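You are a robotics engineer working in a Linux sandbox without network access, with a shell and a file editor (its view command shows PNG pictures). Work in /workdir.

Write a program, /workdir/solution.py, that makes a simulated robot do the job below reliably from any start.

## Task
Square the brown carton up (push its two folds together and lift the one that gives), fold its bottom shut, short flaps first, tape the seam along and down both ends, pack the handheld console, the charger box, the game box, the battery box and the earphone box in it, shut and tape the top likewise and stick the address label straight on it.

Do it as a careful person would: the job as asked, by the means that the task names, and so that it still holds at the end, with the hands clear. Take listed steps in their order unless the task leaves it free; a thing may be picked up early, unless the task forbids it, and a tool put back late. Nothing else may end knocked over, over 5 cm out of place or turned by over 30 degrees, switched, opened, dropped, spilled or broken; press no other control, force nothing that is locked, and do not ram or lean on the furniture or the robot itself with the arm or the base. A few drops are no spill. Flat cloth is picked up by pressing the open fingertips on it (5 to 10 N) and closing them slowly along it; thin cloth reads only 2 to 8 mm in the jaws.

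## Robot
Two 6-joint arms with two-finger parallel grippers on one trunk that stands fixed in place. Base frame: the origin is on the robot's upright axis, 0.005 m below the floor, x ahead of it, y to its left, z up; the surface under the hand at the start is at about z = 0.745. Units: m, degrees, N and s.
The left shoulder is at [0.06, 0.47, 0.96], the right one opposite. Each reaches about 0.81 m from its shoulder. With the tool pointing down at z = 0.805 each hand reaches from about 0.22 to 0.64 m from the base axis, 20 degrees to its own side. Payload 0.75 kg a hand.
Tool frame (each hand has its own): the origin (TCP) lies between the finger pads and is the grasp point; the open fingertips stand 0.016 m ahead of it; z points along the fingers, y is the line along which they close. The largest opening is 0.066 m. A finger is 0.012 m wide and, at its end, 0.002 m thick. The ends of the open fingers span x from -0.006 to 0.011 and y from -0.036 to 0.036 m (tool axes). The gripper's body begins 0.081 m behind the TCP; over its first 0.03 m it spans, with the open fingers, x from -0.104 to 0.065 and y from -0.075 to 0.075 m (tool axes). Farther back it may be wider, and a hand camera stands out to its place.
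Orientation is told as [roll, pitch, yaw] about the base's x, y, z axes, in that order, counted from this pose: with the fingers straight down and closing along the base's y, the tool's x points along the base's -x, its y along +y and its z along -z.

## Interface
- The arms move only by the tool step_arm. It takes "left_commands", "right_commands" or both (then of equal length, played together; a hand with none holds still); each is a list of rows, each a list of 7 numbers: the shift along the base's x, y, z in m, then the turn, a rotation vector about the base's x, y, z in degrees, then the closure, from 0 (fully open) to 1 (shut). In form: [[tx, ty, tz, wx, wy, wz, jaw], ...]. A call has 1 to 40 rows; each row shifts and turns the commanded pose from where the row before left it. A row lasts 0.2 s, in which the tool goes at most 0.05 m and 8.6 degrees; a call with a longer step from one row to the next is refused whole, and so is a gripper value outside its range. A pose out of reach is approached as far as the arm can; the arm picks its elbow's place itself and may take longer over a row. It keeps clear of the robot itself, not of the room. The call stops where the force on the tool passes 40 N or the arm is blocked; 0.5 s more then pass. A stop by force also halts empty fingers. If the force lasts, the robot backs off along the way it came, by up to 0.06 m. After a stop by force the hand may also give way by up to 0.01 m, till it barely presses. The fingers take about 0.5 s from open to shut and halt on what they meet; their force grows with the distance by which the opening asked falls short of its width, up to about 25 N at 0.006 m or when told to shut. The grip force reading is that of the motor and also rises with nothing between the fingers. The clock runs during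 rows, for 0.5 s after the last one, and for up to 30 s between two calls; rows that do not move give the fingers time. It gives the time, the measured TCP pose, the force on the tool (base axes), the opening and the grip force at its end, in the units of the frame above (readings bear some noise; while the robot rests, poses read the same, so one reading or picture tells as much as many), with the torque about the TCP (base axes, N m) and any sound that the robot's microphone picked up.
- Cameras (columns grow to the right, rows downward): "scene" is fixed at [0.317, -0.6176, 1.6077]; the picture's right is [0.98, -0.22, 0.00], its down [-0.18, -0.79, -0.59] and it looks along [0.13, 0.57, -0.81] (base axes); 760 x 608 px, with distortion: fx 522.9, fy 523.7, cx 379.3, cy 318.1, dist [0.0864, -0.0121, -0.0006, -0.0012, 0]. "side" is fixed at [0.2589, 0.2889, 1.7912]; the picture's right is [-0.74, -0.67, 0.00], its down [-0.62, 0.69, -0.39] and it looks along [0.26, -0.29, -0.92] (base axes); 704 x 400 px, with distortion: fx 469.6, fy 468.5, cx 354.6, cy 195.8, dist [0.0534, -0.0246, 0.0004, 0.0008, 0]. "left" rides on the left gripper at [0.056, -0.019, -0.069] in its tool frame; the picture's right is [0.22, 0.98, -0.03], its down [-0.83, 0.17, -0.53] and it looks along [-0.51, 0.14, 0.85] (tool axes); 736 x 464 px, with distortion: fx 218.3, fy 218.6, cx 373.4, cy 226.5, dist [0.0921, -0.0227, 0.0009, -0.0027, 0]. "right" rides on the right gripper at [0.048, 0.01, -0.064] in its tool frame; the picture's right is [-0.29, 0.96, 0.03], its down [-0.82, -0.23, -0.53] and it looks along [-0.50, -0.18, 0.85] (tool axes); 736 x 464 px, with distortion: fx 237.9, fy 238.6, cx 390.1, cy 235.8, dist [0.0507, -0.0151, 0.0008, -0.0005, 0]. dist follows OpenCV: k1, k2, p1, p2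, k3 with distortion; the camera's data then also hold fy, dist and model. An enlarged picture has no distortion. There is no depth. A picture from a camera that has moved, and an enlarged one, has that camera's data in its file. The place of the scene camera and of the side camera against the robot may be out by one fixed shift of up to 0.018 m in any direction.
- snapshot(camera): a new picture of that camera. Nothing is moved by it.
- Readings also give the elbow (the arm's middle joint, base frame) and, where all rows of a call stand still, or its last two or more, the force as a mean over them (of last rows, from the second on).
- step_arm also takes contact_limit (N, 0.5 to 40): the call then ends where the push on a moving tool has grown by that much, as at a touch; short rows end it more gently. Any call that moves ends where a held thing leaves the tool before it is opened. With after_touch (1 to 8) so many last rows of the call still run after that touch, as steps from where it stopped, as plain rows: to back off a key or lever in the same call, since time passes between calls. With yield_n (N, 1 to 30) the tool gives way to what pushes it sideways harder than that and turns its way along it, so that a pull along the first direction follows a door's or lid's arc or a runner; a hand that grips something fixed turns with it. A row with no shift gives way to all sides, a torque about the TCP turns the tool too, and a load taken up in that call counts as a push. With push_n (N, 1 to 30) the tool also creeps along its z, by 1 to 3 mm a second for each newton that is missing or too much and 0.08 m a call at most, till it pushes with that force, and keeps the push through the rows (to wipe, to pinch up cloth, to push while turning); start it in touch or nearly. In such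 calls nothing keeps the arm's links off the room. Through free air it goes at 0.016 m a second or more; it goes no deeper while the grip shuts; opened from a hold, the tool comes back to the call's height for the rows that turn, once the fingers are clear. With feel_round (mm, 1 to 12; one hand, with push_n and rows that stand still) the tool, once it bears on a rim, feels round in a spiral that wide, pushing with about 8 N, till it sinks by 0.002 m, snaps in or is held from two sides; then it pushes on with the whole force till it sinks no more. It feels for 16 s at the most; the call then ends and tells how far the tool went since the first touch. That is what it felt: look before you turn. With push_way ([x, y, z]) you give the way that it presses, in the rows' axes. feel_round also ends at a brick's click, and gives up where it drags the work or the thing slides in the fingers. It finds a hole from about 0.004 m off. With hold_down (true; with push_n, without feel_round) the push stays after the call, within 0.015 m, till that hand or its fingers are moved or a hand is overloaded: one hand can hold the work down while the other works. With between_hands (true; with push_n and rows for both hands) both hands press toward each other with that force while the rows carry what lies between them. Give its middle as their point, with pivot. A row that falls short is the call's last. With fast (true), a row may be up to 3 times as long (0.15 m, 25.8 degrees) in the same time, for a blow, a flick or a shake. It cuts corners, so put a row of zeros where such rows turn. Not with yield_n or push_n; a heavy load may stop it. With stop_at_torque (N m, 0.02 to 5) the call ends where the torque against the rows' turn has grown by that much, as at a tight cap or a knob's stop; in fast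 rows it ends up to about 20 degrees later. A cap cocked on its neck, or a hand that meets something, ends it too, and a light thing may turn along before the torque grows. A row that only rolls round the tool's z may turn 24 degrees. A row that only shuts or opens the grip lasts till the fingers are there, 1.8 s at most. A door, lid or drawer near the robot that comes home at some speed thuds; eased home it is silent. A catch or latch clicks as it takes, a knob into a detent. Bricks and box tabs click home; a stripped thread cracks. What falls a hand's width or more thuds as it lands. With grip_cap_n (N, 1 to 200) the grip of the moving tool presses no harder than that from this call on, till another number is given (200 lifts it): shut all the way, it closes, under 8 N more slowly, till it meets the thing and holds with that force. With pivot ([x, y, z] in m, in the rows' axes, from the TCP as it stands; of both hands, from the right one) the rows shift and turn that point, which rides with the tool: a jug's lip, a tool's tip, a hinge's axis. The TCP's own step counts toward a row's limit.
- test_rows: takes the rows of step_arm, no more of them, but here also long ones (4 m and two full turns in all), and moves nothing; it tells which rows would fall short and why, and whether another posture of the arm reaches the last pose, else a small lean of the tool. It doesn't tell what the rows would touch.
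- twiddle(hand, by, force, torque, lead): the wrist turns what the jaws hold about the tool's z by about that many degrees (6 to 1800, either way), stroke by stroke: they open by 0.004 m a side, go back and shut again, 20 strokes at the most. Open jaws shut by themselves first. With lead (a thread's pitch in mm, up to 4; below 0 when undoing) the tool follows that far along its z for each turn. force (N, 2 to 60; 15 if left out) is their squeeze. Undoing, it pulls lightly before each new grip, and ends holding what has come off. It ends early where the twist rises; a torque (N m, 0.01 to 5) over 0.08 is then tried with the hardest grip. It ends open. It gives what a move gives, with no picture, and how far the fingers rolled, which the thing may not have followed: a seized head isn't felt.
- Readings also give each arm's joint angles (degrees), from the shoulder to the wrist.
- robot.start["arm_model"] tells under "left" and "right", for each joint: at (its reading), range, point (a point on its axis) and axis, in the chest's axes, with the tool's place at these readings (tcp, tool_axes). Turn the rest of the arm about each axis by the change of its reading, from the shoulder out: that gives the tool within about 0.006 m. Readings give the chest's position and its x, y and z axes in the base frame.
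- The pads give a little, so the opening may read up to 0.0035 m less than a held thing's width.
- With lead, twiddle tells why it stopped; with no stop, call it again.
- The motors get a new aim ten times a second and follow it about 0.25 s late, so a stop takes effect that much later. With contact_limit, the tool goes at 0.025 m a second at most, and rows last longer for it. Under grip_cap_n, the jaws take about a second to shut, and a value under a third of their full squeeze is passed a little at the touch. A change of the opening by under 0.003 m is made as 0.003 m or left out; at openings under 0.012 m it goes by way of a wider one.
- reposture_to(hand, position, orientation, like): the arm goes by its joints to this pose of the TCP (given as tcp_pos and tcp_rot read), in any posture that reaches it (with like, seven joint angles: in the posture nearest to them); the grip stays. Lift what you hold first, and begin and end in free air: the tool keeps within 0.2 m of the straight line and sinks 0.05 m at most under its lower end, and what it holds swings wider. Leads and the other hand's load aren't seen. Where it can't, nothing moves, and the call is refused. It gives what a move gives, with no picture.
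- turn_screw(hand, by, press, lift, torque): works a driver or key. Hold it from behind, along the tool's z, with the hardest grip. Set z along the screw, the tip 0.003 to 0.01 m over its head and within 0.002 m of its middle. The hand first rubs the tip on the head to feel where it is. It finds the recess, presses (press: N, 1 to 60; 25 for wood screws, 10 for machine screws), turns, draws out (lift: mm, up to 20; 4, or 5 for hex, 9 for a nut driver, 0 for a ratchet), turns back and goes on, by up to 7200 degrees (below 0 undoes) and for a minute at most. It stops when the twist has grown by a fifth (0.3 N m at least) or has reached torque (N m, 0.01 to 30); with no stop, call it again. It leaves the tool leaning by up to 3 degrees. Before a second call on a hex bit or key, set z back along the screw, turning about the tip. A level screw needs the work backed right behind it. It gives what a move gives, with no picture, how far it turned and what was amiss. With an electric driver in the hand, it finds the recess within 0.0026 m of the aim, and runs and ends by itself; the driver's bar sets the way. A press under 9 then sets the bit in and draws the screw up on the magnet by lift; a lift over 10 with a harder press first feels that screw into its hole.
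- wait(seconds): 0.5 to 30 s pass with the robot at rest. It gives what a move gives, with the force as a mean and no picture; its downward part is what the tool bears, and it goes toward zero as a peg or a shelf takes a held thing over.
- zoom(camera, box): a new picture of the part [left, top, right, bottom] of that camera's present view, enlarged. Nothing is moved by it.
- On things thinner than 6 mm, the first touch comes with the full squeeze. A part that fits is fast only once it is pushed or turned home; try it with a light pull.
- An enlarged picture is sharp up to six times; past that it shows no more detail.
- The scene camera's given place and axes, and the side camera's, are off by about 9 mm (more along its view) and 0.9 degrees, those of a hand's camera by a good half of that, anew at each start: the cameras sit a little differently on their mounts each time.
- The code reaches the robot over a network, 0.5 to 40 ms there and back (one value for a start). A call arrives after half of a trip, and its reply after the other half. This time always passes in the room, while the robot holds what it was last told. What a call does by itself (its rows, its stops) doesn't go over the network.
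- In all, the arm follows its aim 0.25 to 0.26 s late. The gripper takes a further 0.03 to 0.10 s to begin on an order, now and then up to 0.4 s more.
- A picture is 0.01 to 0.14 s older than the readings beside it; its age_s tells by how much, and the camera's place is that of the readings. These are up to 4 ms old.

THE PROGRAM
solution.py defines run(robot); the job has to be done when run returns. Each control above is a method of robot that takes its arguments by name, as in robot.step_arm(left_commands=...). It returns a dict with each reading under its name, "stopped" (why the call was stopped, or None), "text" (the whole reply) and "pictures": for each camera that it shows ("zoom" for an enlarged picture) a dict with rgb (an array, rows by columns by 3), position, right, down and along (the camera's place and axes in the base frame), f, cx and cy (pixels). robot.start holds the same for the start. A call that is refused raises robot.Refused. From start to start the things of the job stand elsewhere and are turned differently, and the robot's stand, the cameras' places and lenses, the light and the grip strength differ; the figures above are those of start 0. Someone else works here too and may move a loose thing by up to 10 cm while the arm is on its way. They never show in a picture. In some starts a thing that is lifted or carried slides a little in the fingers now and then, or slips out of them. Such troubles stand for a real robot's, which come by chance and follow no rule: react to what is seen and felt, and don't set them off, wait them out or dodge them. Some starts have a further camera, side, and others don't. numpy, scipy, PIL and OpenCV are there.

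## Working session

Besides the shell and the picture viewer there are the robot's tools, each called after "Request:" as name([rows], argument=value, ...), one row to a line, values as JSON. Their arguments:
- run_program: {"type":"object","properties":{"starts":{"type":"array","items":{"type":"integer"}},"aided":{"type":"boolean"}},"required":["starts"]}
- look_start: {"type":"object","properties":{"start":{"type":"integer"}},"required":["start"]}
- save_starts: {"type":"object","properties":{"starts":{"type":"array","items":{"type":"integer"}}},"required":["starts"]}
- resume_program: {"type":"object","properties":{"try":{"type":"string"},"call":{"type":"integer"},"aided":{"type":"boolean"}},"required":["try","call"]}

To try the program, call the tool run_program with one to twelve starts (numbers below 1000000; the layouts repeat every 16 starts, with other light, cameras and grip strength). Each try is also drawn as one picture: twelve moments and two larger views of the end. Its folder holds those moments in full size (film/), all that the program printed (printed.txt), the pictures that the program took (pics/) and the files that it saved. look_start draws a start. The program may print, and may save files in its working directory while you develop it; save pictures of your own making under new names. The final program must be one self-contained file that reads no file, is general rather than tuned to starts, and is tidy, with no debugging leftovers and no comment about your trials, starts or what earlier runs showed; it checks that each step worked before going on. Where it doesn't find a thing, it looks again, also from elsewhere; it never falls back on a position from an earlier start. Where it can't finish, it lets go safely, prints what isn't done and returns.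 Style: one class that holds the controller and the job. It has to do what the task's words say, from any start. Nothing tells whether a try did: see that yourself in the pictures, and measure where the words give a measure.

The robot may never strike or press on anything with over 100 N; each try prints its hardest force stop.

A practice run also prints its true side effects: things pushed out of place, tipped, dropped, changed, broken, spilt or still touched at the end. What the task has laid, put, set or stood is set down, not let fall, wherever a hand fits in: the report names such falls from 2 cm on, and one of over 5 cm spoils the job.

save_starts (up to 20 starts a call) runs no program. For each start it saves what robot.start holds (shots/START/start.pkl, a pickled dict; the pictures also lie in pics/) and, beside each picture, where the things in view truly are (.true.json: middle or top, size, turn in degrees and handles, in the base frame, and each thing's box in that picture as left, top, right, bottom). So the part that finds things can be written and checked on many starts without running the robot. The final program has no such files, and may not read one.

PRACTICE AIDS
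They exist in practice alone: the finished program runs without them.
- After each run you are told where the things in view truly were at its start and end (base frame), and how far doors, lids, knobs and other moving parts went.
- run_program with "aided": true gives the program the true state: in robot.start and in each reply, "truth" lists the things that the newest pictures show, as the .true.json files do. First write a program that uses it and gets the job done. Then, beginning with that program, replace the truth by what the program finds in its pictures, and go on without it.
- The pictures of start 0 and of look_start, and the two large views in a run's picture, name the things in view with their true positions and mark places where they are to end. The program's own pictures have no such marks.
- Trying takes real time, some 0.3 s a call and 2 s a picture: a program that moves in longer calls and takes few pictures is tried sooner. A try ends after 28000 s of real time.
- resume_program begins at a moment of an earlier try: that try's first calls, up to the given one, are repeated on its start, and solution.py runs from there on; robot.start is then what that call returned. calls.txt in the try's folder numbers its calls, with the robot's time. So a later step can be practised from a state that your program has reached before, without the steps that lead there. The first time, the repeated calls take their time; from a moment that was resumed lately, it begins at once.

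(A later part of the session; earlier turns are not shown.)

```bash
cd /workdir && wc -l src/*.py dev/*.py && ls tools
```

```text
   197 src/a2_sight.py
   246 src/a_head.py
   257 src/b_core.py
   140 src/c_see.py
   522 src/d_job.py
    25 dev/e1.py
    10 dev/e10.py
    15 dev/e11.py
    12 dev/e12.py
    13 dev/e13.py
    10 dev/e14.py
    18 dev/e15.py
    15 dev/e16.py
    16 dev/e17.py
    10 dev/e18.py
    22 dev/e19.py
    20 dev/e2.py
    12 dev/e20.py
    10 dev/e21.py
    24 dev/e22.py
    10 dev/e23.py
    23 dev/e24.py
    16 dev/e25.py
    16 dev/e26.py
    24 dev/e3.py
    14 dev/e4.py
    16 dev/e5.py
     7 dev/e6.py
     8 dev/e7.py
    12 dev/e8.py
    11 dev/e9.py
   193 dev/harness.py
    25 dev/kin.py
    60 dev/lib0.py
   179 dev/lib1.py
  2208 total
ba.py
base.py
brief.sh
build.sh
dry.py
dry2.py
fit.py
last.sh
log.sh
logs.sh
looks.py
mont.py
res.sh
sfm.py
sub.py
```

```bash
cd /workdir && cat src/a_head.py src/a2_sight.py
```

```text
"""Erects, packs, tapes and labels a carton with two soft-jointed arms.

Places are in the base frame (m) and angles in degrees. A hand's place is the
point midway between its fingertips.
"""
from collections import namedtuple
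from contextlib import suppress
from functools import partial

import cv2
import numpy as np
from scipy import sparse
from scipy.sparse.csgraph import connected_components
from scipy.spatial.transform import Rotation

X, Y, Z = np.eye(3)
HANDS = ("left", "right")
SIDE = {"left": 1, "right": -1}

# The arms: links, joint ranges, and how the soft joints trail their command.
SHOULDER = {hand: np.array([0.06, 0.47 * SIDE[hand], 0.96]) for hand in HANDS}
UPPER_ARM, FOREARM, HAND, TIP = np.array([0.0595, 0, 0.3]), 0.3, 0.2157, 0.016
MIRROR = {"left": np.array([-1, 1, 1, -1, 1, -1]), "right": np.ones(6)}
LOWEST = np.array([-170, -100, 22, -172, 10, -173])
HIGHEST = np.array([170, 68, 172, 172, 123, 173])
GIVE = np.array([0.35, 0.216, 0.25, 0.65, 0.4, 3.0])  # degrees per N m
SAG = np.array([0, 0.21, 0.11, 0.48, 0.25, 0])  # degrees per N m of the arm's own weight
STICTION = np.array([0.15, 0.6, 0.42, 0.16, 0.22, 0.2])  # degrees
DRAG = np.array([0.15, 0.8, 1.05, 0.04, 0.17, 0.01])  # N m of friction in the force reading
DOWN = np.diag([-1.0, 1, -1])

# Postures (right arm; mirrored for the left) from which the hand cameras see the leaflet and the table.
SURVEY = [(75, -10, 110, -45, 65, 40), (60, 5, 135, -115, 40, 105), (80, 10, 135, -80, 85, 20), (40, 20, 100, -80, 40, -40),
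          (80, -5, 120, -85, 60, -130), (0, -25, 140, 45, 25, -150), (-15, 0, 110, 70, 60, -110), (-10, 15, 60, 30, 95, -125),
          (20, 25, 95, 95, 30, -60), (-15, -30, 130, 65, 95, -5), (20, 20, 80, 70, 45, 75), (-5, -25, 135, 105, 45, 125)]

# The carton: its walls and flaps, and the spots (x, y, heading of the seam) where both hands reach it.
LONG, SHORT, DEEP, FLAP = 0.224, 0.153, 0.101, 0.075
TALL, LOW = 0.175, 0.104  # the height of its rim when it stands on open flaps, and on shut ones
ABREAST, ASLANT = (0.425, 0.055, -90), (0.42, -0.015, -39)

# The tape gun in its own axes: toward the roller, toward the roll's side, and up as it lies.
ROLLER, ROLL, GRIP = np.array([0.1415, -0.0505, 0]), np.array([0.037, 0.009, 0]), np.array([-0.036, -0.017, -0.014])
GUN_WEIGHT, GUN_HOLD, GUN_GIVE = 4.5, 0.45, 12  # N; N m that the fingers bear, and degrees per N m beyond that

BOARD, LABEL = (0.24, 0.34), (0.114, 0.076)

# What is packed: usual size, hue, and berth along and across the seam. Those that share a berth are stacked.
ITEMS = {"handheld console": ((0.121, 0.053, 0.0195), 180, (-0.069, 0)), "charger box": ((0.065, 0.048, 0.034), 220, (0, -0.034)),
         "game box": ((0.07, 0.052, 0.018), 3, (0.069, 0.018)), "battery box": ((0.06, 0.04, 0.02), 47, (0, 0.036)),
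         "earphone box": ((0.052, 0.052, 0.026), 130, (0, 0.036))}
SCREEN = (0.485, 0.79, 1)  # the console's screen, as shares of its size

# Fitting shapes to pictures: the contrast of a faint edge, and for each round the blur (mm), the step (mm) and the tries kept.
FAINT, BLURS = 0.2, (7, 3, 1)
ROUNDS = [(7, 8, 40), (7, 6, 30), (7, 5, 30), (3, 4, 20), (3, 3, 12), (3, 3, 8), (3, 2, 6), (1, 2, 4), (1, 1, 2), (1, 1, 1), (1, 0.5, 1), (1, 0.5, 1)]

# Where the hands look from at the carton, and at the gun and the label; and the places at which the left one looks for items.
BOTH_EYES, LEFT_EYE, RIGHT_EYE = {"left": (0.3, 0.28, 1.13), "right": (0.3, -0.22, 1.13)}, {"left": (0.36, 0.42, 1.13)}, {"right": (0.29, -0.31, 1.1)}
SWEEPS = [((0.52, 0.32), (0.52, 0.5)), ((0.36, 0.5), (0.34, 0.2), (0.6, 0.16)), ((0.5, 0.68), (0.3, 0), (0.6, -0.08))]

Aim = namedtuple("Aim", "place axes jaw push", defaults=(None,) * 4)
Arm = namedtuple("Arm", "place axes elbow wrist points hinges")
View = namedtuple("View", "camera place axes focal centre lens rgb")


def unit(v):
    return np.asarray(v, float) / np.linalg.norm(v, axis=-1, keepdims=True)


def lean(a, b, degrees):
    """The direction a, leaned toward the perpendicular direction b."""
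    angle = np.radians(degrees)[..., None]
    return np.cos(angle) * a + np.sin(angle) * b


def turn(vector):
    """The matrix of a rotation vector in degrees."""
    return Rotation.from_rotvec(np.radians(vector)).as_matrix()


def turn_of(matrix):
    return np.degrees(Rotation.from_matrix(matrix).as_rotvec())


def heading(v):
    return np.degrees(np.arctan2(v[1], v[0]))


def wrap(degrees, period=360):
    return (degrees + period / 2) % period - period / 2


def tool(along, closing):
    """Tool axes with the fingers along one direction and closing along another."""
    z = unit(along)
    y = unit(closing - z * np.dot(closing, z))
    return np.column_stack([np.cross(y, z), y, z])


def level(yaw):
    """The level directions along a heading and to the left of it."""
    return lean(X, Y, yaw), lean(Y, -X, yaw)


def facing(way, tilt, roll=0):
    """Tool axes that point down and, by the tilt, along a level way, with the fingers spread across it."""
    return turn(roll * way) @ tool(lean(-Z, way, tilt), np.cross(Z, way))


def outside(spot, size, points):
    """How far points lie outside a level rectangle at a spot."""
    local = (np.asarray(points)[..., :2] - spot[:2]) @ np.transpose(level(spot[2]))[:2]
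    return (np.abs(local) - np.divide(size[:2], 2)).max(-1)


def outline(spot, size, count=5):
    """Points (x, y) spread over a level rectangle at a spot."""
    a, b = np.meshgrid(*[np.linspace(-0.5, 0.5, count)] * 2)
    return spot[:2] + np.column_stack([a.ravel(), b.ravel()]) * size[:2] @ np.array(level(spot[2]))[:, :2]


def size_of(name, item):
    return item[3] * np.array(ITEMS[name][0])


def forward(hand, q):
    """The arm at joint angles q, with a point on each joint's axis and that axis."""
    base, upper, fore, roll, pitch, spin = turn(np.array([Z, Y, Y, Z, Y, Z]) * np.asarray(q)[:, None])
    upper = base @ upper
    fore = upper @ fore
    roll = fore @ roll
    axes = roll @ pitch @ spin
    elbow = SHOULDER[hand] + upper @ UPPER_ARM
    wrist = elbow + FOREARM * fore[:, 2]
    return Arm(wrist + HAND * axes[:, 2], axes, elbow, wrist,
               np.array([SHOULDER[hand], SHOULDER[hand], elbow, wrist, wrist, wrist]),
               np.array([Z, upper[:, 1], upper[:, 1], fore[:, 2], roll[:, 1], axes[:, 2]]))


def inverse(hand, place, axes):
    """Joint angles for a pose; out of reach, those of the stretched arm."""
    wrist = place - HAND * axes[:, 2] - SHOULDER[hand]
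    upper, crank = np.linalg.norm(UPPER_ARM), np.arctan2(UPPER_ARM[0], UPPER_ARM[2])
    bend = np.arccos(np.clip((wrist @ wrist - upper ** 2 - FOREARM ** 2) / (2 * upper * FOREARM), -1, 1))
    lift = np.arctan2(np.hypot(*wrist[:2]), wrist[2]) - np.arctan2(FOREARM * np.sin(bend), upper + FOREARM * np.cos(bend))
    m = (turn(Z * heading(wrist)) @ turn(Y * np.degrees(lift + bend))).T @ axes
    return np.degrees([np.arctan2(wrist[1], wrist[0]), lift - crank, bend + crank, np.arctan2(m[1, 2], m[0, 2]),
                       np.arccos(np.clip(m[2, 2], -1, 1)), np.arctan2(m[2, 1], -m[2, 0])])


def leeway(q):
    """Degrees by which a posture keeps off the joints' ends and the singular postures."""
    return min(np.min(q - LOWEST), np.min(HIGHEST - q))


def jacobian(arm):
    """Joint torques for a unit force (first three columns) and torque at the fingertips."""
    return np.hstack([np.cross(arm.hinges, arm.place - arm.points), arm.hinges])


def own_weight(arm):
    """Joint torques of the arm's own weight."""
    masses = ((arm.elbow, 8, 2), (arm.wrist, 4, 3), (arm.wrist + 0.1 * arm.axes[:, 2], 8, 6))
    return sum(np.cross(arm.hinges, at - arm.points) @ (-weight * Z) * (np.arange(6) < joints) for at, weight, joints in masses)


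def project(view, points):
    """Pixels of points; those behind or beside the camera land far outside the picture."""
    local = (points - view.place).astype(np.float32) @ view.axes.astype(np.float32)
    depth = np.maximum(local[..., 2], 1e-4)
    x, y = np.clip(local[..., 0] / depth, -9, 9), np.clip(local[..., 1] / depth, -9, 9)
    k1, k2, p1, p2 = view.lens[:4]
    r = np.minimum(x * x + y * y, 3.5)
    gain = 1 + k1 * r + k2 * r * r
    return np.stack([(x * gain + 2 * p1 * x * y + p2 * (r + 2 * x * x)) * view.focal[0] + view.centre[0],
                     (y * gain + 2 * p2 * x * y + p1 * (r + 2 * y * y)) * view.focal[1] + view.centre[1]], -1)


def in_sight(view, points, pixels):
    height, width = view.rgb.shape[:2]
    return ((pixels[..., 0] > 3) & (pixels[..., 0] < width - 4) & (pixels[..., 1] > 3) & (pixels[..., 1] < height - 4)
            & (unit(points - view.place) @ view.axes[:, 2] > 0.5))


def resample(view, points):
    """The colours at a grid of points, and which of these are in the picture."""
    pixels = project(view, points)
    return cv2.remap(view.rgb, pixels, None, cv2.INTER_CUBIC, borderMode=cv2.BORDER_REPLICATE), in_sight(view, points, pixels)


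def grid(middle, across, down, half_width, half_height, step):
    a, b = np.meshgrid(np.arange(-half_width, half_width, step), np.arange(-half_height, half_height, step))
    return middle + a[..., None] * across + b[..., None] * down


def landmarks(view, plane):
    """Features of a picture laid flat on a plane: their places on it, and their descriptors."""
    middle, across, down, half_width, half_height = plane
    points = grid(*plane, 0.001)
    flat, seen = resample(view, points)
    flat = cv2.cvtColor(flat, cv2.COLOR_RGB2GRAY)
    seen &= np.abs(unit(points - view.place) @ np.cross(across, down)) > 0.3
    sift = cv2.SIFT_create(700, 3, 0.025, enable_precise_upscale=True)
    keys = list({key.pt: key for key in sift.detect(flat, seen.astype(np.uint8)) if key.size < 25}.values())
    for key in keys:
        key.angle = 0
    if len(keys) < 10:
        return np.zeros((0, 3)), np.zeros((0, 128))
    keys, codes = sift.compute(flat, keys)
    at = np.array([key.pt for key in keys]) * 0.001 - [half_width, half_height]
    return middle + at @ np.array([across, down]), np.sqrt(codes / np.maximum(codes.sum(1, keepdims=True), 1))


def pair_up(views, marks, flat):
    """Index pairs of the landmarks that two views share."""
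    (points_a, codes_a), (points_b, codes_b) = marks
    if len(points_a) and len(points_b):
        unlike = 2 - 2 * codes_a @ codes_b.T
        unlike[(points_a ** 2).sum(1)[:, None] + (points_b ** 2).sum(1) - 2 * points_a @ points_b.T > 0.16 ** 2] = 2
        b, best = unlike.argmin(1), np.partition(unlike, 1, 1)
        a = np.flatnonzero((best[:, 0] < np.minimum(0.6 * best[:, 1], 0.2)) & (unlike.argmin(0)[b] == np.arange(len(b))))
        if len(a) >= 10:
            rays = [(points - view.place) @ view.axes for view, points in zip(views, (points_a[a], points_b[b[a]]))]
            rays = [ray[:, :2] / ray[:, 2:] for ray in rays]
            agree = (cv2.findHomography(*rays, cv2.RANSAC, 0.005) if flat
                     else cv2.findEssentialMat(*rays, np.eye(3), cv2.RANSAC, 0.99, 0.004))[1]
            if agree is not None and agree.sum() >= 10:
                return np.column_stack([a, b[a]])[agree.ravel() > 0]
    return np.zeros((0, 2), int)


def sightings(views):
    """Landmarks seen from three views or more: each sighting's view, landmark and rough place."""
    leaflet = (np.array([0.8, 0.08, 0.87]), -Y, -unit([0.6, 0, 0.8]), 0.42, 0.28)
    table = (np.array([0.48, 0.03, 0.785]), -Y, -X, 0.62, 0.28)
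    marks = [landmarks(view, plane) for plane in (leaflet, table) for view in views]
    first, n = np.cumsum([0] + [len(points) for points, _ in marks]), len(views)
    links = np.vstack([pair_up((views[a % n], views[b % n]), (marks[a], marks[b]), a < n) + first[[a, b]]
                       for a in range(2 * n) for b in range(a - a % n, a)])
    which = connected_components(sparse.coo_matrix((np.ones(len(links)), links.T), (first[-1],) * 2), False)[1]
    seen_from = np.repeat(np.arange(2 * n) % n, np.diff(first))
    count, distinct = np.bincount(which), np.bincount(np.unique(which * n + seen_from) // n)
    keep = ((count >= 3) & (distinct >= 0.9 * count))[which]
    return seen_from[keep], np.unique(which[keep], return_inverse=True)[1], np.vstack([points for points, _ in marks])[keep]

def facing_view(view, at, half):
    """The view as a lens without distortion would give it that looks straight at a place, with a pixel to each mm there."""
    axes = tool(at - view.place, view.axes[:, 1])
    rgb, seen = resample(view, grid(at, *axes.T[:2], half, half, 0.001))
    return View(view.camera, view.place, axes, (1000 * np.linalg.norm(at - view.place),) * 2, (1000 * half,) * 2, [0] * 4, rgb * seen[..., None])


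def edge_fields(view):
    """For each of the blurs, how clearly an edge runs through each pixel, as a complex number at twice the edge's angle."""
    logs = np.log(cv2.GaussianBlur(view.rgb.astype(np.float32), None, 1) + 15)
    logs += 1.5 * (logs - logs.mean(2, keepdims=True))
    slope = cv2.Sobel(logs, -1, 0, 1) - 1j * cv2.Sobel(logs, -1, 1, 0)
    field = (slope ** 2).mean(2) / ((np.abs(slope) ** 2).mean(2) + FAINT ** 2)
    field *= cv2.erode(view.rgb.any(2).astype(np.uint8), np.ones((11, 11)), borderValue=0)
    field = np.dstack([field.real, field.imag])
    fields = {blur: np.hypot(blur, 1.5) / 1.5 * (cv2.GaussianBlur(field, None, blur) - cv2.blur(field, (6 * blur + 13,) * 2)) for blur in BLURS}
    return {blur: np.pad(field[1:-1, 1:-1] @ np.complex64([1, 1j]), 1) for blur, field in fields.items()}


def unhidden(view, plates, points):
    """Which points no plate (a parallelogram, by its corners) hides from a view."""
    sides = np.stack([plates[:, 1] - plates[:, 0], plates[:, 3] - plates[:, 0], view.place - plates[:, 0]], 1)
    near = points + 0.004 * unit(view.place - points)
    local = np.einsum("...pi,pij->...pj", near[..., None, :] - plates[:, 0], np.linalg.pinv(sides))
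    return ~((local[..., 2] < 0) & (np.abs(local[..., :2] / (1 - local[..., 2:]) - 0.5) < 0.49).all(-1)).any(-1)


def edges_of(plates):
    return np.stack([plates, np.roll(plates, -1, -2)], -2).reshape(len(plates), -1, 2, 3)


def fit(views, shape, guess, spread):
    """The parameters of a shape under which its edges best match those in the views, and how well they do (0 to 1).

    The shape turns rows of parameters into line segments and the plates that hide them."""
    rng, guess, spread = np.random.default_rng(0), np.array(guess, float), np.array(spread, float)
    lines = shape(np.vstack([guess, guess + np.diag(spread) / 100]))[0]
    lever = 100 * np.abs(lines[1:] - lines[0]).max((1, 2, 3))
    middle, lengths = lines[0].mean((0, 1)), np.linalg.norm(lines[0, :, 1] - lines[0, :, 0], axis=1)
    views = [facing_view(view, middle, round(np.linalg.norm(lines[0] - middle, axis=2).max() + spread[0] + 0.02, 2)) for view in views]
    fields = [edge_fields(view) for view in views]
    counts = np.ceil(200 * lengths / lengths.sum()).astype(int)
    line, share = np.repeat(np.arange(len(counts)), counts), np.float32(np.concatenate([(np.arange(n) + rng.uniform(0.2, 0.8)) / n for n in counts]))

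    def scores(tries, blur):
        lines, plates = shape(tries)
        points = lines[0, line, 0] + share[:, None] * (lines[0, line, 1] - lines[0, line, 0])
        total, weight = 0, 0
        for view, field in zip(views, fields):
            shown = unhidden(view, plates[0], points)
            local = np.float32((lines - view.place) @ view.axes)
            ends = (local[..., 0] + 1j * local[..., 1]) * np.float32(view.focal[0]) / np.maximum(local[..., 2], 0.01)
            run = ends[..., 1] - ends[..., 0]
            pixels = ends[:, line[shown], 0] + share[shown] * run[:, line[shown]]
            row, column = (np.clip(part + np.float32(view.centre[0] + 0.5), 0, len(view.rgb) - 1).astype(np.int32) for part in (pixels.imag, pixels.real))
            total += (field[blur][row, column] * ((run.conj() / (np.abs(run) + 1e-3)) ** 2)[:, line[shown]]).real.sum(1)
            weight += view.rgb[row[0], column[0]].any(1).sum()
        return total / max(weight, 1)

    best, count = guess[None], int(np.clip(np.prod(lever[:3] / 0.007), 1000, 16000))
    tries = guess + spread * rng.uniform(-1, 1, (count, len(guess))) * np.minimum(rng.uniform(0, 6, (count, 1)), 1)
    for blur, step, keep in ROUNDS:
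        tries = np.vstack([best, np.clip(tries, guess - spread, guess + spread)])
        score = scores(tries, blur)
        order = np.argsort(-score)
        cells = np.round((tries[order] - guess)[:, :3] / np.maximum(spread[:3], 1e-9) * lever[:3] / (step / 1000))
        best = tries[order[np.sort(np.unique(cells, axis=0, return_index=True)[1])[:keep]]]
        noise = rng.standard_t(1.5, (400, len(guess))) * (rng.random((400, len(guess))) < 3 / (len(guess) + 1))
        tries = best[np.arange(400) % len(best)] + noise * spread * np.minimum(step / 1000 / np.maximum(lever, 1e-9), 0.5)
    return best[0], score.max()


def placed(rows, points, height=0.0):
    """Points in a thing's own axes (one set for each row, or one for all) at the spots with which the rows begin."""
    axes = np.stack([*level(rows[:, 2]), np.tile(Z, (len(rows), 1))], 1)
    flat = np.reshape(points, (len(points), -1, 3)) @ axes + (rows[:, :3] * [1, 1, 0] + np.multiply.outer(height, Z))[:, None]
    return flat.reshape(len(rows), *np.shape(points)[1:])


def swept(start, end, by):
    """The plates that segments sweep."""
    return np.stack(np.broadcast_arrays(start, end, end + by, start + by), -2)


def block(low, high):
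    """The top and the sides of an upright block."""
    ring = np.array([[low[0], low[1], low[2]], [high[0], low[1], low[2]], [high[0], high[1], low[2]], [low[0], high[1], low[2]]], float)
    rise = (high[2] - low[2]) * Z
    return np.vstack([[ring + rise], swept(ring, np.roll(ring, -1, 0), rise)])


def circle(middle, radius, count=18):
    ring = middle + radius * level(np.linspace(0, 360, count + 1))[0]
    return np.stack([ring[:-1], ring[1:]], 1)


def sleeve_shape(rows, rim):
    """The carton as it lies on one wall: x, y, heading, the angle of the side walls, and the table's height."""
    rise = 0.152 * lean(X, Z, np.maximum(rows[:, 3], 2))[:, None] + 0.002 * Z
    start = 0.111 * np.outer([-1, 1, 1, -1], X) + rise * np.array([[0], [0], [1], [1]]) + np.outer([3, 3, 3, 7], Z) / 1000
    end = np.roll(start, -1, 1)
    inset = 0.004 * unit(end - start)
    walls = placed(rows, swept(start - DEEP / 2 * Y, end - DEEP / 2 * Y, DEEP * Y), rows[:, 4])
    plates = placed(rows, swept(start + inset - 0.126 * Y, end - inset - 0.126 * Y, (rim + 0.077) * Y), rows[:, 4])
    slots = np.stack([plates[:, 3, ::3], plates[:, 3, ::3] * 0.7 + plates[:, 3, ::-3] * 0.3], 2)
    return np.hstack([edges_of(plates), edges_of(walls)[:, 8::2], slots, slots]), plates


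def carton_shape(rows, table, rim):
    """The standing carton: x, y, heading, shear, and the angles of the near, far, left and right flap."""
    along, across = np.tile(X, (len(rows), 1)), level(rows[:, 3])[1]
    ring = np.stack([a * (LONG / 2 + 0.001) * along + b * (SHORT / 2 + 0.002) * across for a, b in ((-1, -1), (-1, 1), (1, 1), (1, -1))], 1) + rim * Z
    start, end = ring[:, [0, 2, 1, 3]], ring[:, [1, 3, 2, 0]]
    hinge = unit(end - start)
    flaps = swept(start + 0.004 * hinge, end - 0.004 * hinge, FLAP * lean(Z, np.cross(hinge, Z), np.clip(rows[:, 4:], -90, 90)))
    flaps[:, :2] -= 0.003 * Z
    plates = placed(rows, np.hstack([swept(start, end, -rim * Z), flaps]), table)
    return edges_of(plates), plates


def item_shape(rows, name, table):
    """An item: x, y, heading, its size as a share of the usual one, and the height of its foot."""
    plates = block((-0.5, -0.5, 0), (0.5, 0.5, 1))
    if "console" in name:
        plates = np.vstack([plates * [1, 1, 0.7] + 0.15 * Z, *[plates[:1] * SCREEN] * 2])
    plates = placed(rows, np.multiply.outer(rows[:, 3], plates * ITEMS[name][0]), table + rows[:, 4])
    return edges_of(plates), plates


def gun_body():
    """The gun's lines and plates in its own axes."""
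    handle, hub = block((-0.153, -0.027, -0.015), (-0.024, -0.007, 0.015)), block(ROLL - 0.046, ROLL + [0.046, 0.046, 0.02])[:1]
    roll, roller = circle(ROLL + 0.024 * Z, 0.054), circle(ROLLER + 0.026 * Z, 0.012, 10)
    tape = swept(np.array([[0.085, 0.0335, -0.024]]), np.array([0.131, -0.056, -0.024]), 0.048 * Z)
    lines = [edges_of(np.vstack([handle[:1], handle[:1] - 0.03 * Z, tape])[None])[0], roll, roll - 0.048 * Z, circle(ROLL + 0.024 * Z, 0.0375), roller, roller]
    return np.vstack(lines), np.vstack([handle, tape, hub, hub - 0.04 * Z, swept(roll[:, 0], roll[:, 1], -0.048 * Z)])


def feeder_body():
    """The lines and plates of the feeder with its label, in the label's axes."""
    label = block((-LABEL[0] / 2, -LABEL[1] / 2, 0), (LABEL[0] / 2, LABEL[1] / 2, 0))[:1]
    feeder = block((-0.026, -0.058, -0.075), (0.084, 0.058, -0.003))
    return edges_of(np.vstack([label, label, label, feeder[:1]])[None])[0], np.vstack([label, feeder])


def rigid_shape(body, rows):
    """A rigid body that lies level: x, y, heading and height."""
    return [placed(rows, part[None], rows[:, 3]) for part in body]


def without_fingers(view, arm, width):
    """A hand camera's view with its own fingers blacked out."""
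    rgb, back = view.rgb.copy(), np.linspace(0, 0.09, 30)[:, None]
    for side in (-1, 1):
        finger = np.vstack([(x * (0.006 + 0.33 * back) * X + side * (width / 2 + y) * Y - back * Z) for x in (-1, 1) for y in (0.08 * back - 0.001, 0.003 + 0.6 * back)])
        finger = arm.place + finger @ arm.axes.T
        cv2.fillConvexPoly(rgb, cv2.convexHull(np.int32(project(view, finger[(finger - view.place) @ view.axes[:, 2] > 0.01]))), 0)
    return view._replace(rgb=rgb)


def hue_match(rgb, hue):
    """How strongly each pixel has a hue."""
    hues, saturation, value = cv2.split(cv2.cvtColor(np.float32(rgb / 255), cv2.COLOR_RGB2HSV))
    return np.exp(-(wrap(hues - hue) / 20) ** 2) * saturation ** 3 * np.clip(value * 10 - 1, 0, 1)


def patches(views, hue, middle, half, count):
    """The places (x, y) of the strongest patches of a hue in a level rectangle."""
    points = grid(middle, X, Y, *half, 0.003)
    strength = sum(hue_match(rgb, hue) * seen for rgb, seen in (resample(view, points) for view in views))
    strength = cv2.GaussianBlur(strength, None, 6) - cv2.GaussianBlur(strength, None, 16)
    peaks = (strength == cv2.dilate(strength, np.ones((25, 25)))) & (strength >= 0.4 * strength.max())
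    return points[peaks][np.argsort(-strength[peaks])[:count], :2]


def held_shape(rows, place, axes):
    """The gun in the air: its shift and turn, in its own axes, from a pose."""
    turned = (axes @ turn(rows[:, 3:])).transpose(0, 2, 1)[:, None]
    return [(place + rows[:, :3] @ axes.T)[:, None, None] + part @ turned for part in gun_body()]


def label_shape(rows):
    """A label that droops from its near end: x, y and heading as if it lay level, its height, its droop and its roll."""
    slopes = rows[:, 4:5] * (1 - np.linspace(1, 0, 6) ** 3)
    spine = np.cumsum(np.pad(LABEL[0] / 6 * lean(X, -Z, slopes), ((0, 0), (1, 0), (0, 0))), 1) - LABEL[0] / 2 * X
    across = LABEL[1] * lean(Y, -Z, rows[:, 5:6])
    plates = placed(rows, swept(spine[:, :-1] - across / 2, spine[:, 1:] - across / 2, across), rows[:, 3])
    return edges_of(plates)[:, [3, 21, *range(0, 24, 2)]], plates


def tape_contrast(view, places, normals, across):
    """By how much the colour at places along a strip differs from that on both sides of it; 0 where the view does not show them."""
    rgb, seen = resample(view, places[:, None] + np.add.outer([-0.042, 0, 0.042], np.linspace(-0.01, 0.01, 9)).reshape(-1, 1) * across)
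    bands = np.log(rgb.reshape(len(places), 3, -1, 3).mean(2) + 15)
    bands += 1.5 * (bands - bands.mean(2, keepdims=True))
    shown = (seen & rgb.any(2)).all(1) & (np.sum(unit(view.place - places) * normals, 1) > 0.15)
    return shown * np.linalg.norm(bands[:, ::2] - bands[:, 1:2], axis=2).min(1)
```

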